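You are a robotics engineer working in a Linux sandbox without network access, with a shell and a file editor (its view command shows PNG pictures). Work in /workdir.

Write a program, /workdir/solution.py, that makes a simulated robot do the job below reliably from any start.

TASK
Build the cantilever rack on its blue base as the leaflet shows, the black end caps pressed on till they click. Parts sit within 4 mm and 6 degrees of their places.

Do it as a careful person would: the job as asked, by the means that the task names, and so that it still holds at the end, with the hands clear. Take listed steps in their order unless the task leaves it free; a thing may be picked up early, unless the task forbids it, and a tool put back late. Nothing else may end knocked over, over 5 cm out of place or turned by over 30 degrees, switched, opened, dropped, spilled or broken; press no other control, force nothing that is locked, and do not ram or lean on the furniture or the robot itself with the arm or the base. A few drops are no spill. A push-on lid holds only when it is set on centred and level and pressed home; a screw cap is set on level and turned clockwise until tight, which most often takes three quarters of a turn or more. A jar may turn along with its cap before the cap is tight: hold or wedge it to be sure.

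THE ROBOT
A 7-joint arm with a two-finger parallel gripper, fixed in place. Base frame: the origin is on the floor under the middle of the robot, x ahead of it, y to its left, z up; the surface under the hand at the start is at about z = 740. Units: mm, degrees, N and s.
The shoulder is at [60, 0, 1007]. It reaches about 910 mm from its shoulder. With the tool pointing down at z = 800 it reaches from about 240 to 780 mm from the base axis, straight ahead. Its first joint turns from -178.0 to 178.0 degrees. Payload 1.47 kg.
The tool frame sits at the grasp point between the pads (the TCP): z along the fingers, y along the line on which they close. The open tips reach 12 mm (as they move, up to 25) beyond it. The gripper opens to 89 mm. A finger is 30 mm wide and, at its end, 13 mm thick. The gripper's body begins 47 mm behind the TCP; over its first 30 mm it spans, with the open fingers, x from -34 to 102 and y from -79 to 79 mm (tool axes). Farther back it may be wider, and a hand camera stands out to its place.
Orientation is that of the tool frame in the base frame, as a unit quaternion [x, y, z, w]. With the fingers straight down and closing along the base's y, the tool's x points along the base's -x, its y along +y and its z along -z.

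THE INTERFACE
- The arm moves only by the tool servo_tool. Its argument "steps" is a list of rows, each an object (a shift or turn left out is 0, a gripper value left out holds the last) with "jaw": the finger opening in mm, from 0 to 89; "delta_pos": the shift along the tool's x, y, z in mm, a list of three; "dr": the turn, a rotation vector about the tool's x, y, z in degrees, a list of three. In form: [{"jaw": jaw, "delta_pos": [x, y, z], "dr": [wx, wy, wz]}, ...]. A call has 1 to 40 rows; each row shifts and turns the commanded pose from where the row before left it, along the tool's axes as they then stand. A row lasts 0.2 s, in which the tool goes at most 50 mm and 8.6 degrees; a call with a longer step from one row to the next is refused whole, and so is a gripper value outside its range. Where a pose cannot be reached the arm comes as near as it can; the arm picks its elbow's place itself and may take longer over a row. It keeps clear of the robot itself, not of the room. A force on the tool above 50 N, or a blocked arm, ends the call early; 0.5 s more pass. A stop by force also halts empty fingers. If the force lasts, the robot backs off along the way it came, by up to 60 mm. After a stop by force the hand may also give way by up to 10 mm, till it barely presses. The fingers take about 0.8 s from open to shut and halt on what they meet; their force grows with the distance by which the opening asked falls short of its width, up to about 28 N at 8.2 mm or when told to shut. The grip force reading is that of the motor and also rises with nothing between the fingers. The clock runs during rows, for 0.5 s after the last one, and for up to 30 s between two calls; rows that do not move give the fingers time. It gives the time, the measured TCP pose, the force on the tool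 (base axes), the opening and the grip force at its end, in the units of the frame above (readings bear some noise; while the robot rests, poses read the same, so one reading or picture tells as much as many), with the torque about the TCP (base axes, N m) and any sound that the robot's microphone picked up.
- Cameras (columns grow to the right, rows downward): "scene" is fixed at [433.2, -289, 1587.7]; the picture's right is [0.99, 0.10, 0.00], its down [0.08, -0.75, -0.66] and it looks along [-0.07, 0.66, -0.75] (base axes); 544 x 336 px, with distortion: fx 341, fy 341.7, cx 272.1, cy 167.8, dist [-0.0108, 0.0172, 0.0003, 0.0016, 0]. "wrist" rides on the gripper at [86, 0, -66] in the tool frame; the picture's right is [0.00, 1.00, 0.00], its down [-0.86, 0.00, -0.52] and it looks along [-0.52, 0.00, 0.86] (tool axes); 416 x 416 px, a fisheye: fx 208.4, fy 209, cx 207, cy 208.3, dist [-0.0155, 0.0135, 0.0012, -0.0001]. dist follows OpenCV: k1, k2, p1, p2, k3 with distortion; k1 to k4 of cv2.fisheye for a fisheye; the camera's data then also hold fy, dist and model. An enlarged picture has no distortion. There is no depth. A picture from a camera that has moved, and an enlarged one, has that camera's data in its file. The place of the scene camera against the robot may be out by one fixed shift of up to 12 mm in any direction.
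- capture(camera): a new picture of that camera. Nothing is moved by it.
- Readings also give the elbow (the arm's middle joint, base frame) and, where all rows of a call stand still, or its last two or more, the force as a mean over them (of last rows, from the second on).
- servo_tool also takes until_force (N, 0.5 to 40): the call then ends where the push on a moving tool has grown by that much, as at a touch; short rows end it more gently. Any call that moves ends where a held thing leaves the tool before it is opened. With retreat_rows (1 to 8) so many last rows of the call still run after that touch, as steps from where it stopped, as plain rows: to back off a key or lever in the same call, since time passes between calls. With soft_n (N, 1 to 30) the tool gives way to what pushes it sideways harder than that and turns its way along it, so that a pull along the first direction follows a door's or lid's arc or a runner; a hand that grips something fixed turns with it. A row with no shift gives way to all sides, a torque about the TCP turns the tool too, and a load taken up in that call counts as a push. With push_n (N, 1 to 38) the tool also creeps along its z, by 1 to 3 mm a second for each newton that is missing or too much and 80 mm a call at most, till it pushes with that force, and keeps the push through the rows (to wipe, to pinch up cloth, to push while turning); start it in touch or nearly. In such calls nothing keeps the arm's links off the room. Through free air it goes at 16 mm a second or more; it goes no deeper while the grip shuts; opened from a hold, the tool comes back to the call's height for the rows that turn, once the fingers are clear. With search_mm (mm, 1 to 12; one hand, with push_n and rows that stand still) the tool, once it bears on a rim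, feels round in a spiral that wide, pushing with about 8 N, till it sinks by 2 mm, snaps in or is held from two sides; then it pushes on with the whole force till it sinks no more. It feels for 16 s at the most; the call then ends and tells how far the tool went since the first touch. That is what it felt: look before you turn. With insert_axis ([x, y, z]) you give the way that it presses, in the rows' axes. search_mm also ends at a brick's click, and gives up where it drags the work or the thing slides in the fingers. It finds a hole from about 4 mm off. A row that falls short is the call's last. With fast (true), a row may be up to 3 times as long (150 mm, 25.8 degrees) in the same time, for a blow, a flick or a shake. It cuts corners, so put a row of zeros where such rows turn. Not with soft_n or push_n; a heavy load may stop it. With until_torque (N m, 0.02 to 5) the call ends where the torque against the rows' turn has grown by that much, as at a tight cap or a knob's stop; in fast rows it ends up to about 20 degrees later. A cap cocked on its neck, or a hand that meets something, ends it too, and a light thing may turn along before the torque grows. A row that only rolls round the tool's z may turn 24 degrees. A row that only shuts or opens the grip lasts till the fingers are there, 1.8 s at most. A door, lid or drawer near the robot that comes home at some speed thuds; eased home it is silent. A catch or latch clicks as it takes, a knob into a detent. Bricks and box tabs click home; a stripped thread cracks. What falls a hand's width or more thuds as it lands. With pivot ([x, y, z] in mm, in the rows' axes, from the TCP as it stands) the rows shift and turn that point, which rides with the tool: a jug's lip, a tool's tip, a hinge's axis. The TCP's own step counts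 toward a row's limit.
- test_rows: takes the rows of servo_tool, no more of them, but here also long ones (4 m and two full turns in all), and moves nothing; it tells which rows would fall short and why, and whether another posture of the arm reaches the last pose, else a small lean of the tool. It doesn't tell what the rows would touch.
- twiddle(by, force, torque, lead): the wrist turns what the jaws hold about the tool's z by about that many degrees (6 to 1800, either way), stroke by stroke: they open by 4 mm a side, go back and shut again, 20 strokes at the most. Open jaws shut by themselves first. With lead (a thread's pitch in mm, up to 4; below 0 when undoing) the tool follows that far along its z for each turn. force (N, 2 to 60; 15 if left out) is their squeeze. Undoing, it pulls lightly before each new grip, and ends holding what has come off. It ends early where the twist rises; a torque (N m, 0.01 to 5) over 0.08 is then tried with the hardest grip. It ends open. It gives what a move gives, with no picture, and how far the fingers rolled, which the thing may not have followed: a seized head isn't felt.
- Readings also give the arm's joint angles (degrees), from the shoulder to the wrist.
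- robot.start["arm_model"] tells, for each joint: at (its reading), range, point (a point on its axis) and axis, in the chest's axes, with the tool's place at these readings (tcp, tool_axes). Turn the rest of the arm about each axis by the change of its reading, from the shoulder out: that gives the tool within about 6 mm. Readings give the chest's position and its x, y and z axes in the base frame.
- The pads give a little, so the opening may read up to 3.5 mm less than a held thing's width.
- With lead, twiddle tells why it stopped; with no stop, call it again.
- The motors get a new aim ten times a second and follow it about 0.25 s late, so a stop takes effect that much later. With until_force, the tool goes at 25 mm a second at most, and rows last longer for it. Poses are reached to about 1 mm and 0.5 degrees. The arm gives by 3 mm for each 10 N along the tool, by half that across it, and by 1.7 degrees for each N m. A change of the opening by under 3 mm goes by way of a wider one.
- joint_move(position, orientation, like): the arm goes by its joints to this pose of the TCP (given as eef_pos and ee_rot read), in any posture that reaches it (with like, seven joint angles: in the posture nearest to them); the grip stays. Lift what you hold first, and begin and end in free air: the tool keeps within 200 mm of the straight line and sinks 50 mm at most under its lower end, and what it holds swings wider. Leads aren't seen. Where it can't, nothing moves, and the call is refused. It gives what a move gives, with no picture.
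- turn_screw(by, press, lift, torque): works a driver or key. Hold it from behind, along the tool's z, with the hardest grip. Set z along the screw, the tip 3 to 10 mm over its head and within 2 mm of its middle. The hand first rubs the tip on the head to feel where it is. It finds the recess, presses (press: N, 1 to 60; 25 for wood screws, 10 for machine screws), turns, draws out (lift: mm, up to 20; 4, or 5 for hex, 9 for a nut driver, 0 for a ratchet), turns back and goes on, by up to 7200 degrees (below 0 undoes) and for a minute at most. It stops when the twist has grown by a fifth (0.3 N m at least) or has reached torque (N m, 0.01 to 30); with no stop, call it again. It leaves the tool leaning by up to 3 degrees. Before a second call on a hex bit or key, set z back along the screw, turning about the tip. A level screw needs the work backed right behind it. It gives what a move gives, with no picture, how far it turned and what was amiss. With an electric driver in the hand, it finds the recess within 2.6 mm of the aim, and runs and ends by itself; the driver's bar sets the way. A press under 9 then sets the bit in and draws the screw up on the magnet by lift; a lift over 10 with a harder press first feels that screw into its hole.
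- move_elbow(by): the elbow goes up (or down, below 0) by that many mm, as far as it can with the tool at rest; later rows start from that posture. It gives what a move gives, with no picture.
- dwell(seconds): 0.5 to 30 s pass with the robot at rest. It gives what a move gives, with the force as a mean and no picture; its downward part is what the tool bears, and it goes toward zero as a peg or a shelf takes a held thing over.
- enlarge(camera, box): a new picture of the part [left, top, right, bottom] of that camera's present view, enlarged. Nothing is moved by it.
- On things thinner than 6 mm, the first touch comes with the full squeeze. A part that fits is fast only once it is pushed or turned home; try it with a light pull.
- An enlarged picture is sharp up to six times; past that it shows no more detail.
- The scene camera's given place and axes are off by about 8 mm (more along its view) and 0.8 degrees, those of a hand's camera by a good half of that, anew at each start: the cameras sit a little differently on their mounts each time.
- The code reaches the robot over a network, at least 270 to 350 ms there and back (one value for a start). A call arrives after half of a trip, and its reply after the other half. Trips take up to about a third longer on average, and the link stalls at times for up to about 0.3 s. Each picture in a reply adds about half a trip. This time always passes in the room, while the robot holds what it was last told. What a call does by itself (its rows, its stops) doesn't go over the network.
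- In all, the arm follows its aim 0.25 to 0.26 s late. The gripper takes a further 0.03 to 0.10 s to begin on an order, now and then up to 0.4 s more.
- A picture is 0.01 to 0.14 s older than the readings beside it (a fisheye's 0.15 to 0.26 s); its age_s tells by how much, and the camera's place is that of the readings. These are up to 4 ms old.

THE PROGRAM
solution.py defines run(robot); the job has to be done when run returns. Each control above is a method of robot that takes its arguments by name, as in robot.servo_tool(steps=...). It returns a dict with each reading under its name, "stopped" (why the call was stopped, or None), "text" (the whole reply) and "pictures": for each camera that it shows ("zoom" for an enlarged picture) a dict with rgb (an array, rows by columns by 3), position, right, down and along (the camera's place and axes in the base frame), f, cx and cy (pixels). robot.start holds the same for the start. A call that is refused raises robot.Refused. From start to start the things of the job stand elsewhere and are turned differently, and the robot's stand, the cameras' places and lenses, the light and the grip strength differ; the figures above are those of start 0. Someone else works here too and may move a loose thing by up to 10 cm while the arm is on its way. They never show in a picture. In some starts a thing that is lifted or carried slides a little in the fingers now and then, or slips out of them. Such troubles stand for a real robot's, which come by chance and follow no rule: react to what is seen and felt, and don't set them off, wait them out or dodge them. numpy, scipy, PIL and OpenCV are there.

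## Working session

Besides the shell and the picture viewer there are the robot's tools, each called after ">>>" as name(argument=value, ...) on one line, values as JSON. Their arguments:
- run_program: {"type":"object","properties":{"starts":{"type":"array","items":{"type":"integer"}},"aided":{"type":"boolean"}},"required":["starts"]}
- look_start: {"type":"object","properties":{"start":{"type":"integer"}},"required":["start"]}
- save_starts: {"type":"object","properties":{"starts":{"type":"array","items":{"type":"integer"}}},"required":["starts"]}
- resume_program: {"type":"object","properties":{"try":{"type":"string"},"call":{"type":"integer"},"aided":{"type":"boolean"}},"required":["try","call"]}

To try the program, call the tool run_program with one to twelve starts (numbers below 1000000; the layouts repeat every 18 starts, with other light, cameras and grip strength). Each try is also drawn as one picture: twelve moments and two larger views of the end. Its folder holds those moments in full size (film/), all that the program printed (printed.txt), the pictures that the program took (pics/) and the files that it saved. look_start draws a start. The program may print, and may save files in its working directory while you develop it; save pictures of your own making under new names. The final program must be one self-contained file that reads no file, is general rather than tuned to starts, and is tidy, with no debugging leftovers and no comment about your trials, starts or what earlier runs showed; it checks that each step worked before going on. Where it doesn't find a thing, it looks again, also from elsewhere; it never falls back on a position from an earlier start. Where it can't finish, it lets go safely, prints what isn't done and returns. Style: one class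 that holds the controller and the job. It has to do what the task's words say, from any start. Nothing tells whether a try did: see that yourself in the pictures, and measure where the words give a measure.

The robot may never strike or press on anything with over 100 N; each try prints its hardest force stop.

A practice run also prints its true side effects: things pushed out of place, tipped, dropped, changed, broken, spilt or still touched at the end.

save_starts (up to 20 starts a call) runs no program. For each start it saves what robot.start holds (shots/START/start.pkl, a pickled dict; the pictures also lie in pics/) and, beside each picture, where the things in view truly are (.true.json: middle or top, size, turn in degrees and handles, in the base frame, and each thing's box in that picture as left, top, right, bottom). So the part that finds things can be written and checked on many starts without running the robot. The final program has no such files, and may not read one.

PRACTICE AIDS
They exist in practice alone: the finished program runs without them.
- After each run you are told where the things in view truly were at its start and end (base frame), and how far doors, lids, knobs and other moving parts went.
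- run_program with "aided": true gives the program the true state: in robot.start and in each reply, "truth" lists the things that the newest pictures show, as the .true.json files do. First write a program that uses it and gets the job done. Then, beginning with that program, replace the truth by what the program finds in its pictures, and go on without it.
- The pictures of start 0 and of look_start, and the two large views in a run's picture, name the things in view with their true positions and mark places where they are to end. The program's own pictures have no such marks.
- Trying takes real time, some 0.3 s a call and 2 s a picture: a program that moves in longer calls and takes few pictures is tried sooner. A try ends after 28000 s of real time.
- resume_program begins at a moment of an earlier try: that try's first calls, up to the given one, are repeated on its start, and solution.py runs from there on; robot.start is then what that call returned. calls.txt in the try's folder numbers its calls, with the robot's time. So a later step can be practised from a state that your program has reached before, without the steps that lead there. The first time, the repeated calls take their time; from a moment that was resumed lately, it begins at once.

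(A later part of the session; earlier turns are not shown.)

```bash
cd /workdir/dev; cat src/i_plan.py
```

```text
    # ------------------------------------------------------------ planning

    def loose(self, *kinds):
        return [thing for thing in self.things
                if thing.kind in (kinds or PARTS) and thing.slot is None and thing is not self.held]

    def rack(self):
        return [slot.part for step in self.steps for slot in step if slot.part]

    @staticmethod
    def site(pose, cost=0.0, way=WAY_DOWN, thing=None, slot=None, askew=0.0, anyhow=False):
        """A pose at which a part is taken or left, its way there, and how much wider than usual the fingers open."""
        return Record(pose=pose, cost=cost, way=way, thing=thing, slot=slot, askew=askew, anyhow=anyhow)

    def is_clear(self, kind, pose, way, least, *without):
        """Whether a part has room on its way to this pose."""
        shifts = np.vstack([np.linspace(a, b, 5)[:-1] for a, b in zip(way, way[1:])])
        bodies = displaced(pose[None], shifts[None])[0][:, None] @ SHAPES[kind].boxes
        return clearance(bodies, self.obstacles(*without), least + 1).min() > least

    def sources(self, thing, awkward):
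        """The sites at which a part can be taken as it lies and lifted straight up.

        The awkward ones are lifted aslant, or have the hand askew, so that the closing fingers turn the part.
        """
        kind, pose = thing.kind, thing.pose
        cost = 2 * thing.tries + 25 * (not self.is_clear(kind, pose, WAY_DOWN, -3, thing))
        if kind == 'pin' and abs(pose[2, 2]) < 0.8:
            pose = pose @ turn(z=np.degrees(np.arctan2(pose[2, 1], pose[2, 0])))
        ways = [(WAY_DOWN, cost)]
        if awkward:
            slanted = [moved(turn(z=heading) @ turn(y=lean), WAY_DOWN) for heading in range(0, 360, 45) for lean in (25, 50)]
            ways += [(way, 2 * thing.tries + 3) for way in slanted if self.is_clear(kind, pose, way, -1.5, thing)]
        sites = [self.site(pose @ same, price, way, thing) for way, price in ways for same in SYMMETRIES.get(kind, [turn()])]
        spine = pose @ SPINES[kind][0]
        if awkward and abs(spine[2, 2]) < 0.8:
            reach = int(SHAPES[kind].reach / 35)
            for step, angle in product(range(-reach, reach + 1), (-40, -20, 20, 40)):
                middle = spine[:3, 3] + 28 * step * spine[:3, 2]
                turned = shift(*middle) @ turn(z=angle) @ shift(*-middle) @ pose
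                sites.append(self.site(turned, cost + 4 + abs(angle) / 4, thing=thing, askew=abs(angle)))
        return sites

    def goals(self, slots):
        sites = []
        for slot in slots:
            seat = seat_of(slot)
            if self.is_clear(slot.kind, seat, way_in(slot.kind, seat), -1, *self.rack()):
                sites += [self.site(seat @ same, slot.misses, way_in(slot.kind, seat), slot=slot)
                          for same in SYMMETRIES.get(slot.kind, [turn()])]
        return sites

    def inset(self, points):
        """How far these points lie within the table's edge."""
        return -box_distance(points.reshape(-1, 3) * (1, 1, 0) + TABLE_Z * UP, self.table.top[None]).reshape(points.shape[:-1])

    def roominess(self, points, reach, *without):
        """More for spots that have room for a thing, are easy to reach and lie far from anything tall."""
        boxes = np.concatenate([self.obstacles(*without), [self.steps[0][0].part.pose @ RACK_ROOM]])
        distance = box_distance(points, boxes)
        tall = moved(boxes, CORNERS)[:, :, 2].max(1) > TABLE_Z + 90
        inset = self.inset(points)
        return (np.minimum(np.minimum(distance.min(1), inset - 25), reach + 40) + 0.2 * np.minimum(inset, 180)
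                + np.interp(distance[:, tall].min(1), (0, 120, 250), (0, 40, 60)) - 0.4 * np.maximum(np.abs(radius(points) - 460) - 70, 0))

    def free_spots(self, reach, count):
        """The roomiest spots of the table, each with a cost for what it lacks against the best one."""
        cells = self.table.cells[::3, ::3].reshape(-1, 3)
        merit, spots = self.roominess(cells, reach), []
        best = merit.max()
        for _ in range(count):
            spots.append((cells[merit.argmax()], min((best - merit.max()) / 20, 4)))
            merit[np.linalg.norm(cells - spots[-1][0], axis=1) < 100] = -np.inf
        return spots

    def stations(self, kind, rests=None):
        """Sites on free spots of the table at which a part can be set down. Long parts fit fewer of the spots."""
        form = SHAPES[kind]
        spots = self.free_spots(min(form.reach, 70), 12 if form.reach > 100 else 5)
        sites = []
        for (spot, lack), (rest, cost), heading in product(spots, rests or RESTS[kind], range(0, 360, 30)):
            pose = turn(z=azimuth(spot) + heading) @ rest
            pose[:3, 3] = spot - UP * moved(pose, form.vertices)[:, 2].min()
            sites.append(self.site(pose, cost + lack))
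        bodies = np.array([site.pose for site in sites])[:, None] @ form.boxes
        inset = self.inset(moved(bodies, CORNERS)).min((1, 2))
        room = clearance(bodies, self.obstacles(), 25)
        return [site for site, free, gap in zip(sites, room, inset) if free > 20 and gap > 35]

    def drops(self, thing):
        """Sites at which a part can be let go just as it is turned now, on the table or a little above it."""
        return [self.site(shift(z=z) @ site.pose, site.cost + DROP + z / 2)
                for site in self.stations(thing.kind, [(frame(thing.pose[:3, :3]), 0)]) for z in (0, 6, 14)]

    def access(self, sites, grasps, widths):
        """What it costs to have the hand at each site with its grasp and width, and the arm's posture there."""
        tools = np.array([site.pose for site in sites]) @ grasps
        gaps = np.minimum(widths + PLAY + [site.askew for site in sites], WIDE_OPEN)
        sizes, which = np.unique(np.c_[gaps, gaps - widths], axis=0, return_inverse=True)
        hands = np.array([fingers(gap, stroke) for gap, stroke in sizes])[which]
        cost, joints = np.zeros(len(sites)), np.zeros((len(sites), 7))
        ways = np.array([site.way for site in sites])
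        back = standoff(tools)[:, :3, 3] - tools[:, :3, 3]
        inward = -40 * tools[:, :3, 2]
        path = displaced(tools, np.stack([ways[:, 2], ways[:, 1] / 2, ways[:, 1], ways[:, :2].mean(1), ways[:, 0],
                                          inward / 2, inward, back], axis=1))
        for thing in dict.fromkeys(site.thing for site in sites):
            solid = np.concatenate([self.obstacles(thing), [GROUND]])
            todo = np.flatnonzero([site.thing is thing for site in sites])
            for stages, (body, least, enough) in product((slice(1), slice(1, None)), ((hands, 1.2, 4), (HAND, 2, 16))):
                bodies = path[todo, stages, None] @ (HAND if body is HAND else body[todo, None])
                gap = clearance(bodies.reshape(len(todo), np.prod(bodies.shape[1:3]), 4, 4), solid, enough)
                cost[todo] += np.where(gap > least, enough / 7 * ((enough - gap) / (enough - least)) ** 2, np.inf)
                todo = todo[gap > least]
            todo = todo[[sites[k].askew > 0 for k in todo]]
            if len(todo):
                bodies = tools[todo, None] @ np.array([np.r_[fingers(gap), HAND] for gap in gaps[todo]])
                cost[todo[clearance(bodies, thing.pose @ SHAPES[thing.kind].boxes, 2) < 1.5]] = np.inf
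        todo = np.flatnonzero(np.isfinite(cost))
        joints[todo], price = postures(tools[todo])
        cost[todo] += price / 2 + sum(6 * (np.abs(joints[todo] - like).max(1, initial=0) < 12) for like in self.barred)
        for stage in (0, 4, 7):
            todo = np.flatnonzero(np.isfinite(cost))
            there, reached = solve_joints(path[todo, stage], joints[todo], 5)
            reached &= (np.abs(there - joints[todo]).max(1, initial=0) < 50) & (self.arm_space(there, 15) > 12)
            cost[todo] += np.where(reached, awkwardness(there) / 6, np.inf)
        return cost, joints

    def basic_costs(self, sites, grasps, widths, quality, touches, strains):
        """What each site costs with each grasp before any obstacle but the table is heeded."""
        poses = np.array([site.pose for site in sites])
        sizes, which = np.unique(widths, return_inverse=True)
        tips = np.array([fingers(width + PLAY)[:2] for width in sizes])[which]
        ends = np.concatenate([grasps[:, None] @ tips, grasps[:, None] @ HAND[1:5]], axis=1)
        corners = moved(ends, CORNERS).reshape(-1, 3).astype(np.float32)
        ups, up = np.unique(poses[:, 2, :3].round(4), axis=0, return_inverse=True)
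        lowest = np.array([(corners @ row).reshape(len(grasps), -1).min(1) for row in ups])[up] + poses[:, 2, 3:]
        slant = np.degrees(np.arccos(np.clip(-poses[:, 2, :3] @ grasps[:, :3, 2].T, -1, 1)))
        cost = np.array([site.cost for site in sites])[:, None] + quality + (slant / 60) ** 2
        cost += (np.maximum(np.abs(poses[:, 2, :3] @ strains.T) - 16, 0) / 3) ** 2
        for row, site in zip(cost, sites):
            if site.askew:
                row[np.linalg.norm(moved(site.pose - site.thing.pose, touches), axis=1) > 7] = np.inf
                row[np.abs(grasps[:, :3, 1] @ SPINES[site.thing.kind][0][:3, 2]) > 0.5] = np.inf
        return np.where((lowest > TABLE_Z + 1.2) & (slant < 97), cost, np.inf)

    def plan(self, kind, sources, stations, goals):
        """The first move of the cheapest chain that brings a part from the hand or from a source to a goal.

        A link of the chain is a site and a grasp. Links start with a guessed cost, and those on the most
        promising chains are worked out until a whole chain is known.
        """
        if not goals or not (sources or self.held):
            return None
        table = GRASPS[kind]
        if self.held:
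            table = [np.concatenate([column, [row]])
                     for column, row in zip(table, (inverse(self.grip), self.width, 0, 0 * UP, 0 * UP))]
        grasps, widths = table[:2]
        sites = sources + stations + goals
        start, via, end = np.split(np.arange(len(sites)), np.cumsum([len(sources), len(stations)]))
        basic = self.basic_costs(sites, *table)
        for row, site in zip(basic, sources):
            for failed in self.failed[kind]:
                row += 4 * ((np.abs(site.pose @ grasps - site.thing.pose @ failed) @ (30, 30, 30, 1)).max(1) < 20)
        if self.held and self.held.tries > 1:
            basic[end, -1] += 10 * self.held.tries
        cost, known, joints = basic + 2.5, np.zeros(basic.shape, bool), {}
        while True:
            taken = np.r_[np.full(len(grasps) - 1, np.inf), 0] if self.held else cost[start].min(0)
            before, after = [taken], [cost[end].min(0)]
            for reach in (before, after) * 3:
                rest = (cost[via] + reach[-1]).min(1, keepdims=True) + 3
                reach.append(np.minimum(reach[-1], (cost[via] + rest).min(0, initial=np.inf)))
            through = cost.copy()
            through[start] += after[-1]
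            through[end] += before[-1]
            through[via] += 3 + np.minimum(before[-1] + (cost[via] + after[-1]).min(1, keepdims=True),
                                           after[-1] + (cost[via] + before[-1]).min(1, keepdims=True))
            total = (before[-1] + after[0]).min()
            if np.isinf(total):
                return None
            if not (~known & (through < total + 1e-6)).any():
                break
            order = np.argsort(np.where(known, np.inf, through), axis=None)[:250 + known.sum() // 4]
            i, j = np.unravel_index(order[(~known & np.isfinite(through)).ravel()[order]], cost.shape)
            price, posture = self.access([sites[k] for k in i], grasps[j], widths[j])
            cost[i, j], known[i, j] = basic[i, j] + price, True
            joints.update(zip(zip(i, j), posture))
        if self.held:
            j = len(grasps) - 1
            i = np.r_[via, end][through[np.r_[via, end], j].argmin()]
        else:
            i, j = np.unravel_index(through[start].argmin(), cost[start].shape)
        return Record(site=sites[i], grasp=grasps[j], width=widths[j], joints=joints[i, j], cost=total)

    def plan_from(self, things, stations, goals):
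        """A plan for one of these loose parts; an awkward one only if there is no other."""
        for awkward in (False, True) if things else ():
            move = self.plan(things[0].kind, [site for thing in things for site in self.sources(thing, awkward)],
                             stations, goals)
            if move:
                return move
        return None

    def plan_aside(self, thing):
        """A plan for taking a part to a free spot."""
        return self.plan_from([thing], [], self.stations(thing.kind) + self.drops(thing)) or self.plan_snatch(thing)

    def tracks(self, thing):
        """The strokes by which a part can be pushed freely towards the open, each with its gain in room."""
        form, pose = SHAPES[thing.kind], thing.pose
        middle, solid = moved(pose, form.centre[None])[0], self.obstacles(thing)
        least = min(clearance((shift(z=3) @ pose @ form.boxes)[None], solid, 0)[0], 0) - 1
        tracks = []
        for heading in range(0, 360, 10):
            strokes = np.arange(10, 91, 10)[:, None] * turn(z=heading)[:3, 0]
            free = clearance(displaced(pose[None], strokes[None] + 3 * UP)[0][:, None] @ form.boxes, solid, 0) > least
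            free &= self.inset(middle + strokes) > min(self.inset(middle) - 2, 45)
            free &= radius(middle + strokes) < max(radius(middle) + 10, 760)
            strokes = strokes[:free.cumprod().sum()][2::3]
            room = self.roominess(np.vstack([middle, middle + strokes]), form.reach, thing)
            tracks += [(stroke, gain) for stroke, gain in zip(strokes, room[1:] - room[0]) if gain > -20]
        return tracks

    def reaching_turns(self, thing):
        """Random poses of the hand about its shut fingertips in which it can reach the table next to a part."""
        angles = self.random.uniform((0, 0, -12), (360, 72, 12), (30000, 3))
        angles[:, 2] += 90 * self.random.integers(4, size=len(angles))
        turns = np.tile(np.eye(4), (len(angles), 1, 1))
        turns[:, :3, :3] = Rotation.from_euler('ZYZ', angles, degrees=True).as_matrix()
        turns = turns @ turn(x=180) @ shift(z=-fingertip(0))
        turns[:, 2, 3] -= moved(turns[:, None] @ fingers(0)[:4], CORNERS)[..., 2].min((1, 2))
        places = thing.pose[:3, 3] + SHAPES[thing.kind].reach * self.random.uniform(-1, 1, (len(turns), 1, 3)) * (1, 1, 0)
        tools = displaced(turns, places)[:, 0]
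        good = np.flatnonzero(in_reach(tools))
        good = good[clearance(tools[good, None] @ HAND, np.concatenate([self.obstacles(thing), [GROUND]]), 4) > 3][:5000]
        return turns[good[np.isfinite(postures(tools[good])[1])]]

    def straddle(self, thing, tools):
        """These poses of the hand, centred on a small part.

        With each come the part's span between the fingers, the share of its length that they catch, and the room to spare.
        """
        form, local = SHAPES[thing.kind], inverse(tools) @ thing.pose
        spine = moved(local, np.linspace(-1, 1, 20)[:, None] * form.vertices[:, 2].max() * UP)
        caught = ((np.abs(spine[..., 0]) < 14) & (spine[..., 2] < fingertip(0) - 1.5)).mean(1)
        good = np.flatnonzero((caught > 0.2) & (np.abs(tools[:, 2, 1]) < 0.25) & in_reach(tools))[:3000]
        skin = moved(local[good], np.vstack([form.edge[::3], form.face[::3]]))
        between = (np.abs(skin[..., 0]) < 19) & (skin[..., 2] < fingertip(0) + 3)
        low, high = np.where(between, skin[..., 1], 99).min(1), np.where(between, skin[..., 1], -99).max(1)
        tools, spans = tools[good], np.ceil(high - low).astype(int)
        tools[:, :3, 3] += tools[:, :3, 1] * (low + high)[:, None] / 2
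        jaws = np.array([np.r_[fingers(span + 6, PLAY), HAND] for span in range(50)])[spans]
        return tools, spans, caught[good], clearance(tools[:, None] @ jaws, np.concatenate([self.obstacles(thing), [GROUND]]), 3)

    def plan_snatch(self, thing):
        """A plan for taking a small part anyhow, bred from random tries; it may end up askew in the fingers."""
        turns = self.reaching_turns(thing) if thing.kind in SYMMETRIES and thing.tries < 4 else []
        if len(turns) == 0:
            return None
        foot = np.r_[thing.pose[:2, 3], moved(thing.pose, SHAPES[thing.kind].vertices)[:, 2].min()]
        places = foot + self.random.uniform((-28, -28, 1.5), (28, 28, 7), (40000, 1, 3))
        broods = [self.straddle(thing, displaced(self.random.choice(turns, len(places)), places)[:, 0])]
        for spread in (2.5, 1.5, 1, 0.7):
            tools, _, caught, room = broods[-1]
            parents = tools[np.argsort(-room - 3 * caught)[:400]]
            parents = np.repeat(parents[np.isfinite(postures(parents)[1])][:150], 20, axis=0) @ shift(z=fingertip(0))
            changes = motions(*self.random.normal(0, spread, (2, len(parents), 3)) * [[[1]], [[1.5]]])
            broods.append(self.straddle(thing, parents @ changes @ shift(z=-fingertip(0))))
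        tools, spans, caught, room = (np.concatenate(column) for column in zip(*broods))
        ways = [site for site in self.sources(thing, True) if not site.askew]
        odds = np.exp([-site.cost / 2 for site in ways])
        sites = [self.site(thing.pose, site.cost, site.way, thing, anyhow=True)
                 for site in self.random.choice(ways, len(tools), p=odds / odds.sum())]
        prices = [site.cost for site in sites] + 3 * tools[:, 2, 2] - 8 * caught - room
        return self.cheapest(sites, tools, spans + 6 - PLAY, np.where(room > 1.2, prices, np.inf))

    def cheapest(self, sites, tools, widths, prices):
        """The move to the best of these sites at which the hand has room, each with its own pose of the tool."""
        order = np.argsort(prices)[:np.isfinite(prices).sum()]
        for some in np.array_split(order, 5) if len(order) > 4 else ():
            grasps = inverse(sites[0].pose) @ tools[some]
            cost, joints = self.access([sites[k] for k in some], grasps, widths[some])
            k = np.argmin(cost + prices[some])
            if np.isfinite(cost[k]):
                return Record(site=sites[some[k]], grasp=grasps[k], width=widths[some[k]], joints=joints[k], cost=cost[k])
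        return None

    def plan_shove(self, thing):
        """A plan for shoving the rack a little away from a part that lies on the table hard by its base."""
        middle = moved(thing.pose, SHAPES[thing.kind].centre[None])
        rails = self.steps[0][0].part.pose @ SHAPES['base'].boxes[:4]
        distances = box_distance(middle, rails)[0]
        if self.shoves > 1 or distances.min() > 25 or middle[0, 2] > TABLE_Z + 20:
            return None
        nearest = moved(rails, np.clip(moved(inverse(rails), middle), -1, 1))[distances.argmin(), 0]
        way, turns = unit((nearest - middle[0]) * (1, 1, 0)), self.reaching_turns(thing)
        aside = self.random.uniform(-70, 70, (len(turns), 1, 1))
        tools = displaced(turns, np.r_[nearest[:2], TABLE_Z + 4] + aside * np.cross(UP, way))[:, 0]
        ahead = (moved(tools[:, None] @ fingers(0)[:4], CORNERS) - nearest) @ way
        tools = displaced(tools, -(ahead.max((1, 2)) + np.array([[3], [-1]])).T[..., None] * way)
        low = rails @ shift(z=-0.4)
        good = np.flatnonzero(clearance(tools[:, 1:] @ fingers(0)[:2], low, 1) < 0)[:600]
        if len(good) == 0:
            return None
        sites = [self.site(np.eye(4), way=0 * WAY_DOWN)] * len(good)
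        cost, joints = self.access(sites, tools[good, 0], np.full(len(good), -PLAY))
        cost += np.abs(aside[good, 0, 0]) / 15
        k = cost.argmin()
        return Record(tool=tools[good[k], 0], stroke=(28, 18)[self.shoves] * way, joints=joints[k]) if np.isfinite(cost[k]) else None

    def plan_push(self, thing):
        """A plan for pushing a part towards the open with the shut fingertips, chosen among random tries."""
        form, pose = SHAPES[thing.kind], thing.pose
        tracks = self.tracks(thing)
        turns = self.reaching_turns(thing) if tracks and self.pushes < 16 else []
        if len(turns) == 0:
            return None
        middle, tips = moved(pose, form.centre[None])[0], fingers(0)[:4]
        foot = moved(pose, form.vertices)[:, 2].min()
        sites, tools = [], []
        for k, n in self.random.integers((len(tracks), len(turns)), size=(8000, 2)):
            (stroke, gain), way = tracks[k], unit(tracks[k][0])
            aside, height = self.random.uniform((-18, foot + 2), (18, max(middle[2], foot + 5)))
            tools.append(shift(*np.r_[middle[:2], height] + aside * np.cross(UP, way)) @ turns[n])
            cost = 7 * (1 + turns[n, 2, 2]) + abs(way @ turns[n, :3, 0]) + abs(aside) / 6 + (height - foot) / 6 - gain / 8
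            sites.append(self.site(pose, cost, np.array([stroke + 40 * UP, stroke, 0 * UP]), thing))
        backs = unit(np.array([site.way[1] for site in sites]))[:, None] * np.arange(-form.reach - 35, 9, 3)[:, None]
        tools = displaced(np.array(tools), backs)
        size = halves(form.boxes[0])
        core = pose @ form.boxes[:1] @ np.diag(np.r_[(size - size.min() + 0.5) / size, 1])
        miss = clearance((tools[:, :, None] @ tips).reshape(len(sites), -1, 4, 4), core, 2)
        good = miss < 2
        gaps = clearance(tools.reshape(-1, 1, 4, 4) @ tips, pose @ form.boxes, 3).reshape(len(sites), -1)
        tools = tools[np.arange(len(sites)), (gaps < 2).argmax(1) - 1]
        for back in (0, 20, 40):
            good &= clearance(tools[:, None] @ shift(z=-back) @ np.r_[fingers(0), HAND], pose @ form.boxes, 2) > 1.5
        prices = np.where(good, [site.cost for site in sites] + np.maximum(miss + 1.5, 0), np.inf)
        return self.cheapest(sites, tools, np.full(len(sites), -PLAY), prices)
```

```bash
cd /workdir/dev; cat src/j_act.py
```

```text
    # ------------------------------------------------------------ measuring

    def outline_of(self, thing, margin):
        """Points round a thing that a picture of it has to take in."""
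        return (moved(thing.pose, SHAPES[thing.kind].edge[::5])[:, None] + margin * CORNERS).reshape(-1, 3)

    def confirm(self, thing, views):
        """Fit a loose part anew to these close views, and tell whether each of them shows it there."""
        kind = thing.kind
        sights = self.sights(views, kind, thing.pose, thing)
        labels = self.unclaimed(views, SHAPES[kind].colours[0], thing)
        pose = self.appraise(kind, thing.pose, sights, labels, (6, 4), thing).pose
        best = self.best_variant(kind, pose, sights, labels, thing)
        pose = best.pose
        standing = kind in ('upright', 'pin') and abs(pose[2, 2]) > 0.995
        lying = kind == 'pin' and abs(pose[2, 2]) < 0.1 and abs(pose[2, 3] - TABLE_Z - 7) < 3.5
        if standing or lying:
            axis = unit(pose[:3, 2] * (UP if standing else 1 - UP))
            place = shift(*pose[:2, 3], pose[2, 3] if standing else TABLE_Z + 7)
            pose = place @ turn(*np.degrees(np.cross(pose[:3, 2], axis))) @ frame(pose[:3, :3])
            holds = firmness((3, 3, 3 if standing else 0.1, 0.01, 0.01, 5), inverse(pose) @ place)
            pose = self.fit(kind, pose, sights, (3, 2, 1.5), holds)[0]
        if kind == 'pin':
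            pose = pose @ turn(z=-difference(thing.pose, pose)[5])
        area, right, _ = self.coverage(kind, pose, sights, labels).T
        LOG('confirm', kind, difference(thing.pose, pose), round(best.share, 2), right / (area + 1), TRUTH(kind, pose))
        strict = 0.6 if any(np.linalg.norm(spot - pose[:3, 3]) < 8 for spot in self.rejected) else 1
        plain = kind == 'cap' or (kind == 'pin' and (right > 0.85 * area).all())
        if best.share < (0.15 if plain else 0.45) * strict or (right < 0.55 * strict * area - 20).any():
            self.rejected.append(thing.pose[:3, 3])
            return False
        thing.pose = pose
        return True

    def refine_near(self, spot, views, *without):
        """Correct the poses of what lies close to a spot, where these views show it well."""
        self.follow_holders(views, spot, 70)
        for thing in self.loose_near(shift(*spot)[None], 55, *without):
            sights = self.sights(views, thing.kind, thing.pose, thing)
            pose, share = self.fit(thing.kind, thing.pose, sights, (4, 3, 2), firmness((1, 1, 1, 1, 1, 1)))
            if share > 0.6 and len(sights) > 1:
                thing.pose = pose

    def grip_evidence(self, view):
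        """The maps by which a picture of the held part is judged, and lines of sight to the patch that it makes there."""
        form, eye = SHAPES[self.held.kind], view.tool @ self.mount
        colour, boxes = form.colours[0], self.scenery(self.held)[0]
        votes = np.float32(VOTES[colour])
        votes[[OTHER, WOOD, BLACK]] = -0.2, -0.2, 1 if colour == BLACK else -0.1
        votes = votes[view.label]
        votes[outline_mask(view, eye, view.hand[:-2], 0) & (view.label == BLACK)] = 0 if colour == BLACK else -0.3
        points = moved(view.tool @ self.firm_grip, form.inside)
        before = ray_hits(eye[:3, 3], points, boxes) < np.linalg.norm(points - eye[:3, 3], axis=1)[:, None] - 25
        in_sight = ~outline_mask(view, eye, np.concatenate([view.hand[-2:], boxes[before.any(0)]]), 2)
        painted = (view.label == colour) & ~outline_mask(view, eye, boxes[self.scenery(self.held)[1] == colour], 3)
        patches = cv2.connectedComponents(cv2.dilate(np.uint8(painted), np.ones((5, 5))))[1]
        own = np.isin(patches, patches[outline_mask(view, eye, view.tool @ self.firm_grip @ form.boxes[:1], 0)])
        pixels = np.argwhere(painted & own & in_sight & (colour != BLACK))[:, ::-1]
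        pixels = self.random.permutation(pixels)[:150]
        rays = np.c_[(pixels - view.centre) / view.f, np.ones(len(pixels))]
        return [*edge_maps(view), votes, np.float32(in_sight)], rays

    def measure_grip(self, beside=np.zeros((0, 3))):
        """Picture the held part and fit how it sits between the pads; gives the view, and whether it has slid."""
        kind, form = self.held.kind, SHAPES[self.held.kind]
        view = self.photograph(np.vstack([self.outline_of(self.held, 14), beside]))
        maps, rays = self.grip_evidence(view)

        def climb(slides, stages, price, fill=0.0):
            for spread, count, tolerance in stages:
                children = np.repeat(slides, count, axis=0)
                slides = np.vstack([np.zeros(4), slides, self.random.normal(children, spread)])
                poses = inverse(self.mount) @ slid(self.firm_grip, slides)
                merits = grip_merits(form, view, poses, maps, tolerance)
                merits -= price * np.linalg.norm(slides * (1, 3, 1, 0.7), axis=1)
                if fill:
                    shares = explained(form, poses, rays)
                    merits += fill * (shares - shares[0])
                slides = slides[np.argsort(-merits)[:20]]
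            return slides[0], merits.max()

        def refine(slide, merit):
            firm = slid(self.firm_grip, slide[None])[0]
            holds = firmness((0.4, 0.3, 0.4, 0.3, 0.3, 0.3), inverse(firm) @ PINCH)
            sights = self.sights([view], kind, view.tool @ firm, self.held)
            pose, share = self.fit(kind, view.tool @ firm, sights, (2, 1.5), holds)
            grip = inverse(view.tool) @ pose
            return Record(firm=firm, grip=grip, size=np.linalg.norm(slide), merit=merit, share=share, slide=slide,
                          filled=explained(form, (inverse(self.mount) @ grip)[None], rays)[0])

        starts = np.outer((-35, -12, 0, 12, 35), (0, 0, 0, 1))
        finish = [((1.5, 0.2, 1.5, 1.5), 30, 0.9), ((0.7, 0.2, 0.7, 0.7), 30, 0.3), ((0.4, 0.2, 0.4, 0.4), 20, 0.3)]
        best = still = refine(np.zeros(4), climb(np.zeros((1, 4)), [((0.6, 0.3, 0.6, 0.4), 100, 0.3)], 0.03)[1])
        near = refine(*climb(starts, [((6, 0, 6, 9), 420, 1.8)] + finish, 0.008))
        if near.merit > max(still.merit + 0.13, 0.38) and near.size > 2.5:
            enough = max(still.share + 0.1, 0.4 if near.merit > still.merit + 0.3 else 0.55)
            if near.merit > max(still.merit + 0.28, 0.7):
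                enough = 0.3
            if (near.size > 5 and near.share > enough) or (kind != 'upright' and near.share >= SHOWN[kind]):
                best = near
        if best.share < SHOWN[kind] or (kind != 'cap' and (near.merit < 0.42 or best.filled < 0.85 < len(rays) / 100)):
            far = refine(*max((climb(starts, [((spread, 0, spread, 9), 1200, 1.8), ((4, 0, 4, 4), 60, 1.8)] + finish, 0.003, 0.6)
                               for spread in (12, 22)), key=lambda trial: trial[1]))
            LOG('shares', 'far', far.slide.round(1), '%.2f %.2f cov %.2f>%.2f' % (far.merit, far.share, best.filled, far.filled))
            better = far.filled > best.filled + 0.1 or far.share > best.share + 0.1
            if better and far.merit > best.merit + 0.17 and far.share > 0.4 and far.size > 5:
                best = far
        self.firm_grip, self.grip = best.firm, best.grip if best.share > 0.45 else best.firm
        borne_out = best.merit > 0.6 or (near.merit > 0.5 and (best is near or near.size < 4))
        self.held.unsure = self.held.askew or (best.share < SHOWN[kind] and not borne_out)
        self.carry_along()
        LOG('grip', kind, 'SLID' * (best is not still), near.slide if best is still else best.slide, '%.2f %.2f %.2f' % (still.merit, near.merit, best.share), TRUTH(kind, self.held.pose, view.tool))
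        return view, best is not still

    def move_in_rack(self, thing, pose):
        """Give a part of the rack a new pose, and move along all that it bears."""
        slots = [slot for step in self.steps[1:] for slot in step if slot.part and slot.part is not thing]
        offsets = [inverse(seat_of(slot)) @ slot.part.pose for slot in slots]
        thing.pose = pose
        for slot, offset in zip(slots, offsets):
            slot.part.pose = seat_of(slot) @ offset

    def measure_bearers(self, slot, views):
        """Correct the poses of the parts that bear a place, and tell whether they are seen about where they were."""
        seen = False
        for thing in [bearer.part for bearer, _ in slot.seats]:
            sights = self.sights(views, thing.kind, thing.pose, thing)
            pose, share = self.fit(thing.kind, thing.pose, sights, (4, 3, 2, 1.5), rack_play(thing.kind))
            LOG('bearer', thing.kind, difference(thing.pose, pose), round(share, 2), TRUTH(thing.kind, pose))
            if share > 0.4:
                self.move_in_rack(thing, pose)
                seen = True
        return seen

    # ------------------------------------------------------------ handling

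    def opening(self, tool, width, *without):
        """The widest of a few openings at which the fingers have room at this pose."""
        gaps = np.minimum(width + np.array([24, 16, PLAY]), WIDE_OPEN)
        room = clearance(tool @ np.array([fingers(gap) for gap in gaps]), self.obstacles(*without), 5)
        return gaps[np.argmax(room >= min(room[-1], 4))]

    def trim(self, tool, point):
        """Bring the hand to this pose more closely than one move does, above all this point of its frame."""
        for left in (3, 2, 1, 0):
            error = (tool - self.tool)[:3] @ np.r_[point, 1]
            twist = difference(self.tool, tool)[3:]
            if (np.linalg.norm(error) < 1.2 - 0.15 * left and np.abs(twist).max() < 0.7 - 0.12 * left) or not left:
                break
            self.glide(shift(*0.75 * error) @ self.tool @ shift(*point) @ turn(*0.75 * twist) @ shift(*-point))
        LOG('trim', 3 - left, error, twist)

    def take(self, move):
        """Look at the part from two sides and pick it up; or only note where it is, if it isn't as it was."""
        site, thing = move.site, move.site.thing
        before, tool = thing.pose, site.pose @ move.grasp
        thing.tries += 0.25
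        self.set_jaw(self.opening(tool, move.width + site.askew, thing) if move.width > 0 else 0)
        views = self.look(before[:3, 3], SHAPES[thing.kind].reach + 20, [Record(tool=standoff(tool))],
                          distances=(230, 300, 380), leans=(28, 40), near=move.joints)
        if self.is_gone(thing, views, 1):
            return self.forget(thing)
        self.go(standoff(tool), move.joints)
        views.append(self.photograph(self.outline_of(thing, 15)))
        if not self.confirm(thing, views):
            return self.forget(thing)
        change = difference(before, thing.pose)
        site.pose = thing.pose @ inverse(before) @ site.pose
        tool = site.pose @ move.grasp
        self.refine_near(tool[:3, 3], views, thing)
        cramped = np.isinf(self.access([site], move.grasp[None], np.array([move.width]))[0][0])
        if np.linalg.norm(change[:3]) > 5 or np.linalg.norm(change[3:]) > 8 or (cramped and thing.tries % 1 < 0.5):
            return None
        return self.grasp(thing, tool, move) if move.width > 0 else self.push(thing, tool, site.way[1])

    def push(self, thing, tool, stroke):
        """Set the shut fingertips behind a part and push it along the table."""
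        self.pushes += 1
        if not self.glide(tool @ shift(z=-40), tool, until_force=6)['stopped']:
            self.glide(shift(*stroke) @ tool, pace=5, until_force=8)
        thing.pose = shift(*(self.tool - tool)[:2, 3]) @ thing.pose
        self.glide(shift(*-3 * unit(stroke)) @ self.tool, shift(*-3 * unit(stroke) + 60 * UP) @ self.tool, pace=15)
        self.forget(thing)

    def shove(self, move):
        """Set the shut fingertips against the base, shove the rack along the table and find it anew."""
        base, tool = self.steps[0][0].part, move.tool
        self.shoves += 1
        self.set_jaw(0)
        self.go(standoff(tool), move.joints)
        if not self.glide(tool @ shift(z=-40), tool, until_force=6)['stopped']:
            self.glide(shift(*move.stroke) @ tool, pace=3, until_force=20)
            LOG('shoved', (self.tool - tool)[:3, 3], self.reading['force'])
            self.move_in_rack(base, shift(*0.6 * (self.tool - tool)[:2, 3]) @ base.pose)
            self.glide(tool, pace=10)
        self.glide(tool @ shift(z=-40), standoff(tool), pace=20)
        self.inspect([])

    def grasp(self, thing, tool, move):
        """Go in to a part, shut the fingers on it and lift it."""
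        thing.tries += 1
        self.failed[thing.kind].append(inverse(thing.pose) @ tool)
        self.doubt_near(np.concatenate([thing.pose @ SHAPES[thing.kind].boxes, tool @ fingers(move.width + PLAY)]), 3, thing)
        try:
            self.glide(tool @ shift(z=-40), tool, until_force=8)
            if np.linalg.norm(difference(self.tool, tool)[:3]) > 5:
                self.doubts.append(self.tool[:3, 3].copy())
                raise Stuck(f'the fingers met something on their way to the {thing.kind}')
            self.trim(tool, np.zeros(3))
            miss = difference(self.tool, tool)
            gap = self.set_jaw(0)['finger_gap']
            LOG('took', miss, gap, self.reading['gripper_force'])
            if gap < 3:
                self.rejected.append(thing.pose[:3, 3])
                self.forget(thing)
            if gap < 3 or not (move.site.anyhow or -3.5 < gap - move.width < 2 + move.site.askew):
                raise Stuck(f'the fingers shut at {gap:.0f} mm on the {thing.kind}')
            thing.askew = move.site.anyhow or gap > move.width + 2.5
            self.held, self.width = thing, gap if thing.askew else move.width
            self.grip = self.firm_grip = shift(miss[0], 0, miss[2]) @ turn(y=miss[4]) @ inverse(move.grasp)
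            if self.glide(shift(*move.site.way[1]) @ self.tool, until_force=16)['stopped']:
                self.glide(tool, until_force=8)
                raise Stuck(f'the {thing.kind} is caught')
        except Stuck:
            self.let_go(move.width + move.site.askew, thing)
            raise
        thing.tries = 0
        self.glide(shift(*move.site.way[1]) @ self.tool, until_force=16)
        for _ in range(4):
            has_slid = self.measure_grip()[1]
            sunk = TABLE_Z + 70 - moved(thing.pose, SHAPES[thing.kind].corners)[:, 2].min()
            if not has_slid or thing.kind != 'upright' or sunk < 20:
                break
            self.glide(shift(z=sunk) @ self.tool, until_force=16)

    def let_go(self, width, thing):
        """Open the fingers, unless they are empty, and draw the hand back."""
        self.held = None
        if self.reading['finger_gap'] > 3:
            self.set_jaw(self.opening(self.tool, width, thing))
        self.glide(self.tool @ shift(z=-40), standoff(self.tool), pace=20)

    def set_down(self, move):
        """Stand or lay the held part on the table."""
        thing, pose = self.held, move.site.pose
        self.go(shift(z=60) @ pose @ inverse(self.grip), move.joints)
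        if self.measure_grip()[1]:
            return
        tool = pose @ inverse(self.grip)
        if not self.glide(shift(z=25) @ tool, pace=20, until_force=10)['stopped']:
            self.glide(shift(z=-5 - 25 * thing.unsure) @ tool, pace=3, until_force=3)
        LOG('down', difference(pose, thing.pose), self.reading['force'])
        thing.pose, thing.tries, thing.stays = shift(*(thing.pose - pose)[:2, 3]) @ pose, 0, True
        self.errands = [errand for errand in self.errands if errand is not thing]
        self.let_go(self.width, thing)
        if move.site.cost >= DROP or thing.unsure:
            self.forget(thing)

    def put_away(self):
        """Set the held part down in a way in which it rests well, or else as it is held."""
        kind, sites = self.held.kind, self.stations(self.held.kind) + self.drops(self.held)
        move = self.plan_ahead(kind, [], sites) or self.plan(kind, [], [], sites)
        if not move:
            raise Stuck(f'there is no room to set the {kind} down')
        self.set_down(move)

    def empty_hand(self):
        for _ in range(5):
            if self.held:
                self.put_away()

    def fit_in(self, move):
        """Feed the held part into its place, or draw it back if it doesn't go home."""
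        thing, slot = self.held, move.site.slot
        kind, same = thing.kind, inverse(seat_of(slot)) @ move.site.pose
        slot.misses += 1
        self.go(shift(*move.site.way[0]) @ move.site.pose @ inverse(self.grip), move.joints)
        view, has_slid = self.measure_grip(moved(move.site.pose, SHAPES[kind].corners))
        if has_slid or thing.unsure:
            slot.misses -= 1
            return
        if not self.measure_bearers(slot, [view]) and slot.misses % 2:
            self.inspect([bearer.part for bearer, _ in slot.seats])
            return
        seat = seat_of(slot) @ same
        tools = [shift(*offset) @ seat @ inverse(self.grip) for offset in way_in(kind, seat)]
        self.check(self.glide(*tools[:2], pace=12))
        self.trim(tools[1], moved(self.grip @ inverse(same), np.array([TIPS[kind]]))[0])
        if not self.feed(seat):
            thing.tries += 1
            self.glide(tools[1], pace=6, until_force=20)
            self.glide(*tools[1::-1], pace=12)
            raise Stuck(f'the {kind} did not go home')
        thing.slot, slot.part, thing.pose = slot, thing, seat @ inverse(same)
        self.failed[kind].clear()
        self.let_go(self.width, thing)
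        if 'pop' in self.heard.split('snap')[-1]:
            self.unseat(thing)
        elif not self.is_seated(thing, [self.photograph(self.outline_of(thing, 20))]):
            self.examine(thing)

    def feed(self, seat):
        """Push the held part from the mouth of its place to its seat, feeling for the way where it catches."""
        kind, down = self.held.kind, -seat[:3, 2]
        axis = (down @ self.tool[:3, :3]).tolist()

        def short():
            return moved(inverse(seat) @ self.held.pose - np.eye(4), SHAPES[kind].corners)[:, 2].max()

        self.heard = ''
        slack = 4.5 if kind == 'upright' else 2
        for force in (7, 12, 18):
            reply = self.glide(shift(*down * (short() + 11)) @ self.tool, pace=4, until_force=force)
            LOG('in', difference(seat, self.held.pose), self.reading['force'], str(reply['stopped'])[:18], self.heard)
            before = short()
            if before > slack and reply['stopped'] and 'snap' not in self.heard:
                self.call('servo_tool', steps=[{}] * 3, push_n=12, search_mm=4 if before > DEPTHS[kind] - 6 else 2,
                          insert_axis=axis)
                LOG('felt', difference(seat, self.held.pose), self.reading['force'], str(self.reading['stopped'])[:70], self.heard)
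            if kind == 'cap' and 'snap' in self.heard:
                return True
            if not reply['stopped'] or short() < -7:
                return False
            if kind != 'cap' and short() < slack:
                return True
            if short() > max(before - 3, 4.5):
                return kind == 'upright' and short() < 20
        return kind != 'cap' and short() < 3.5
```

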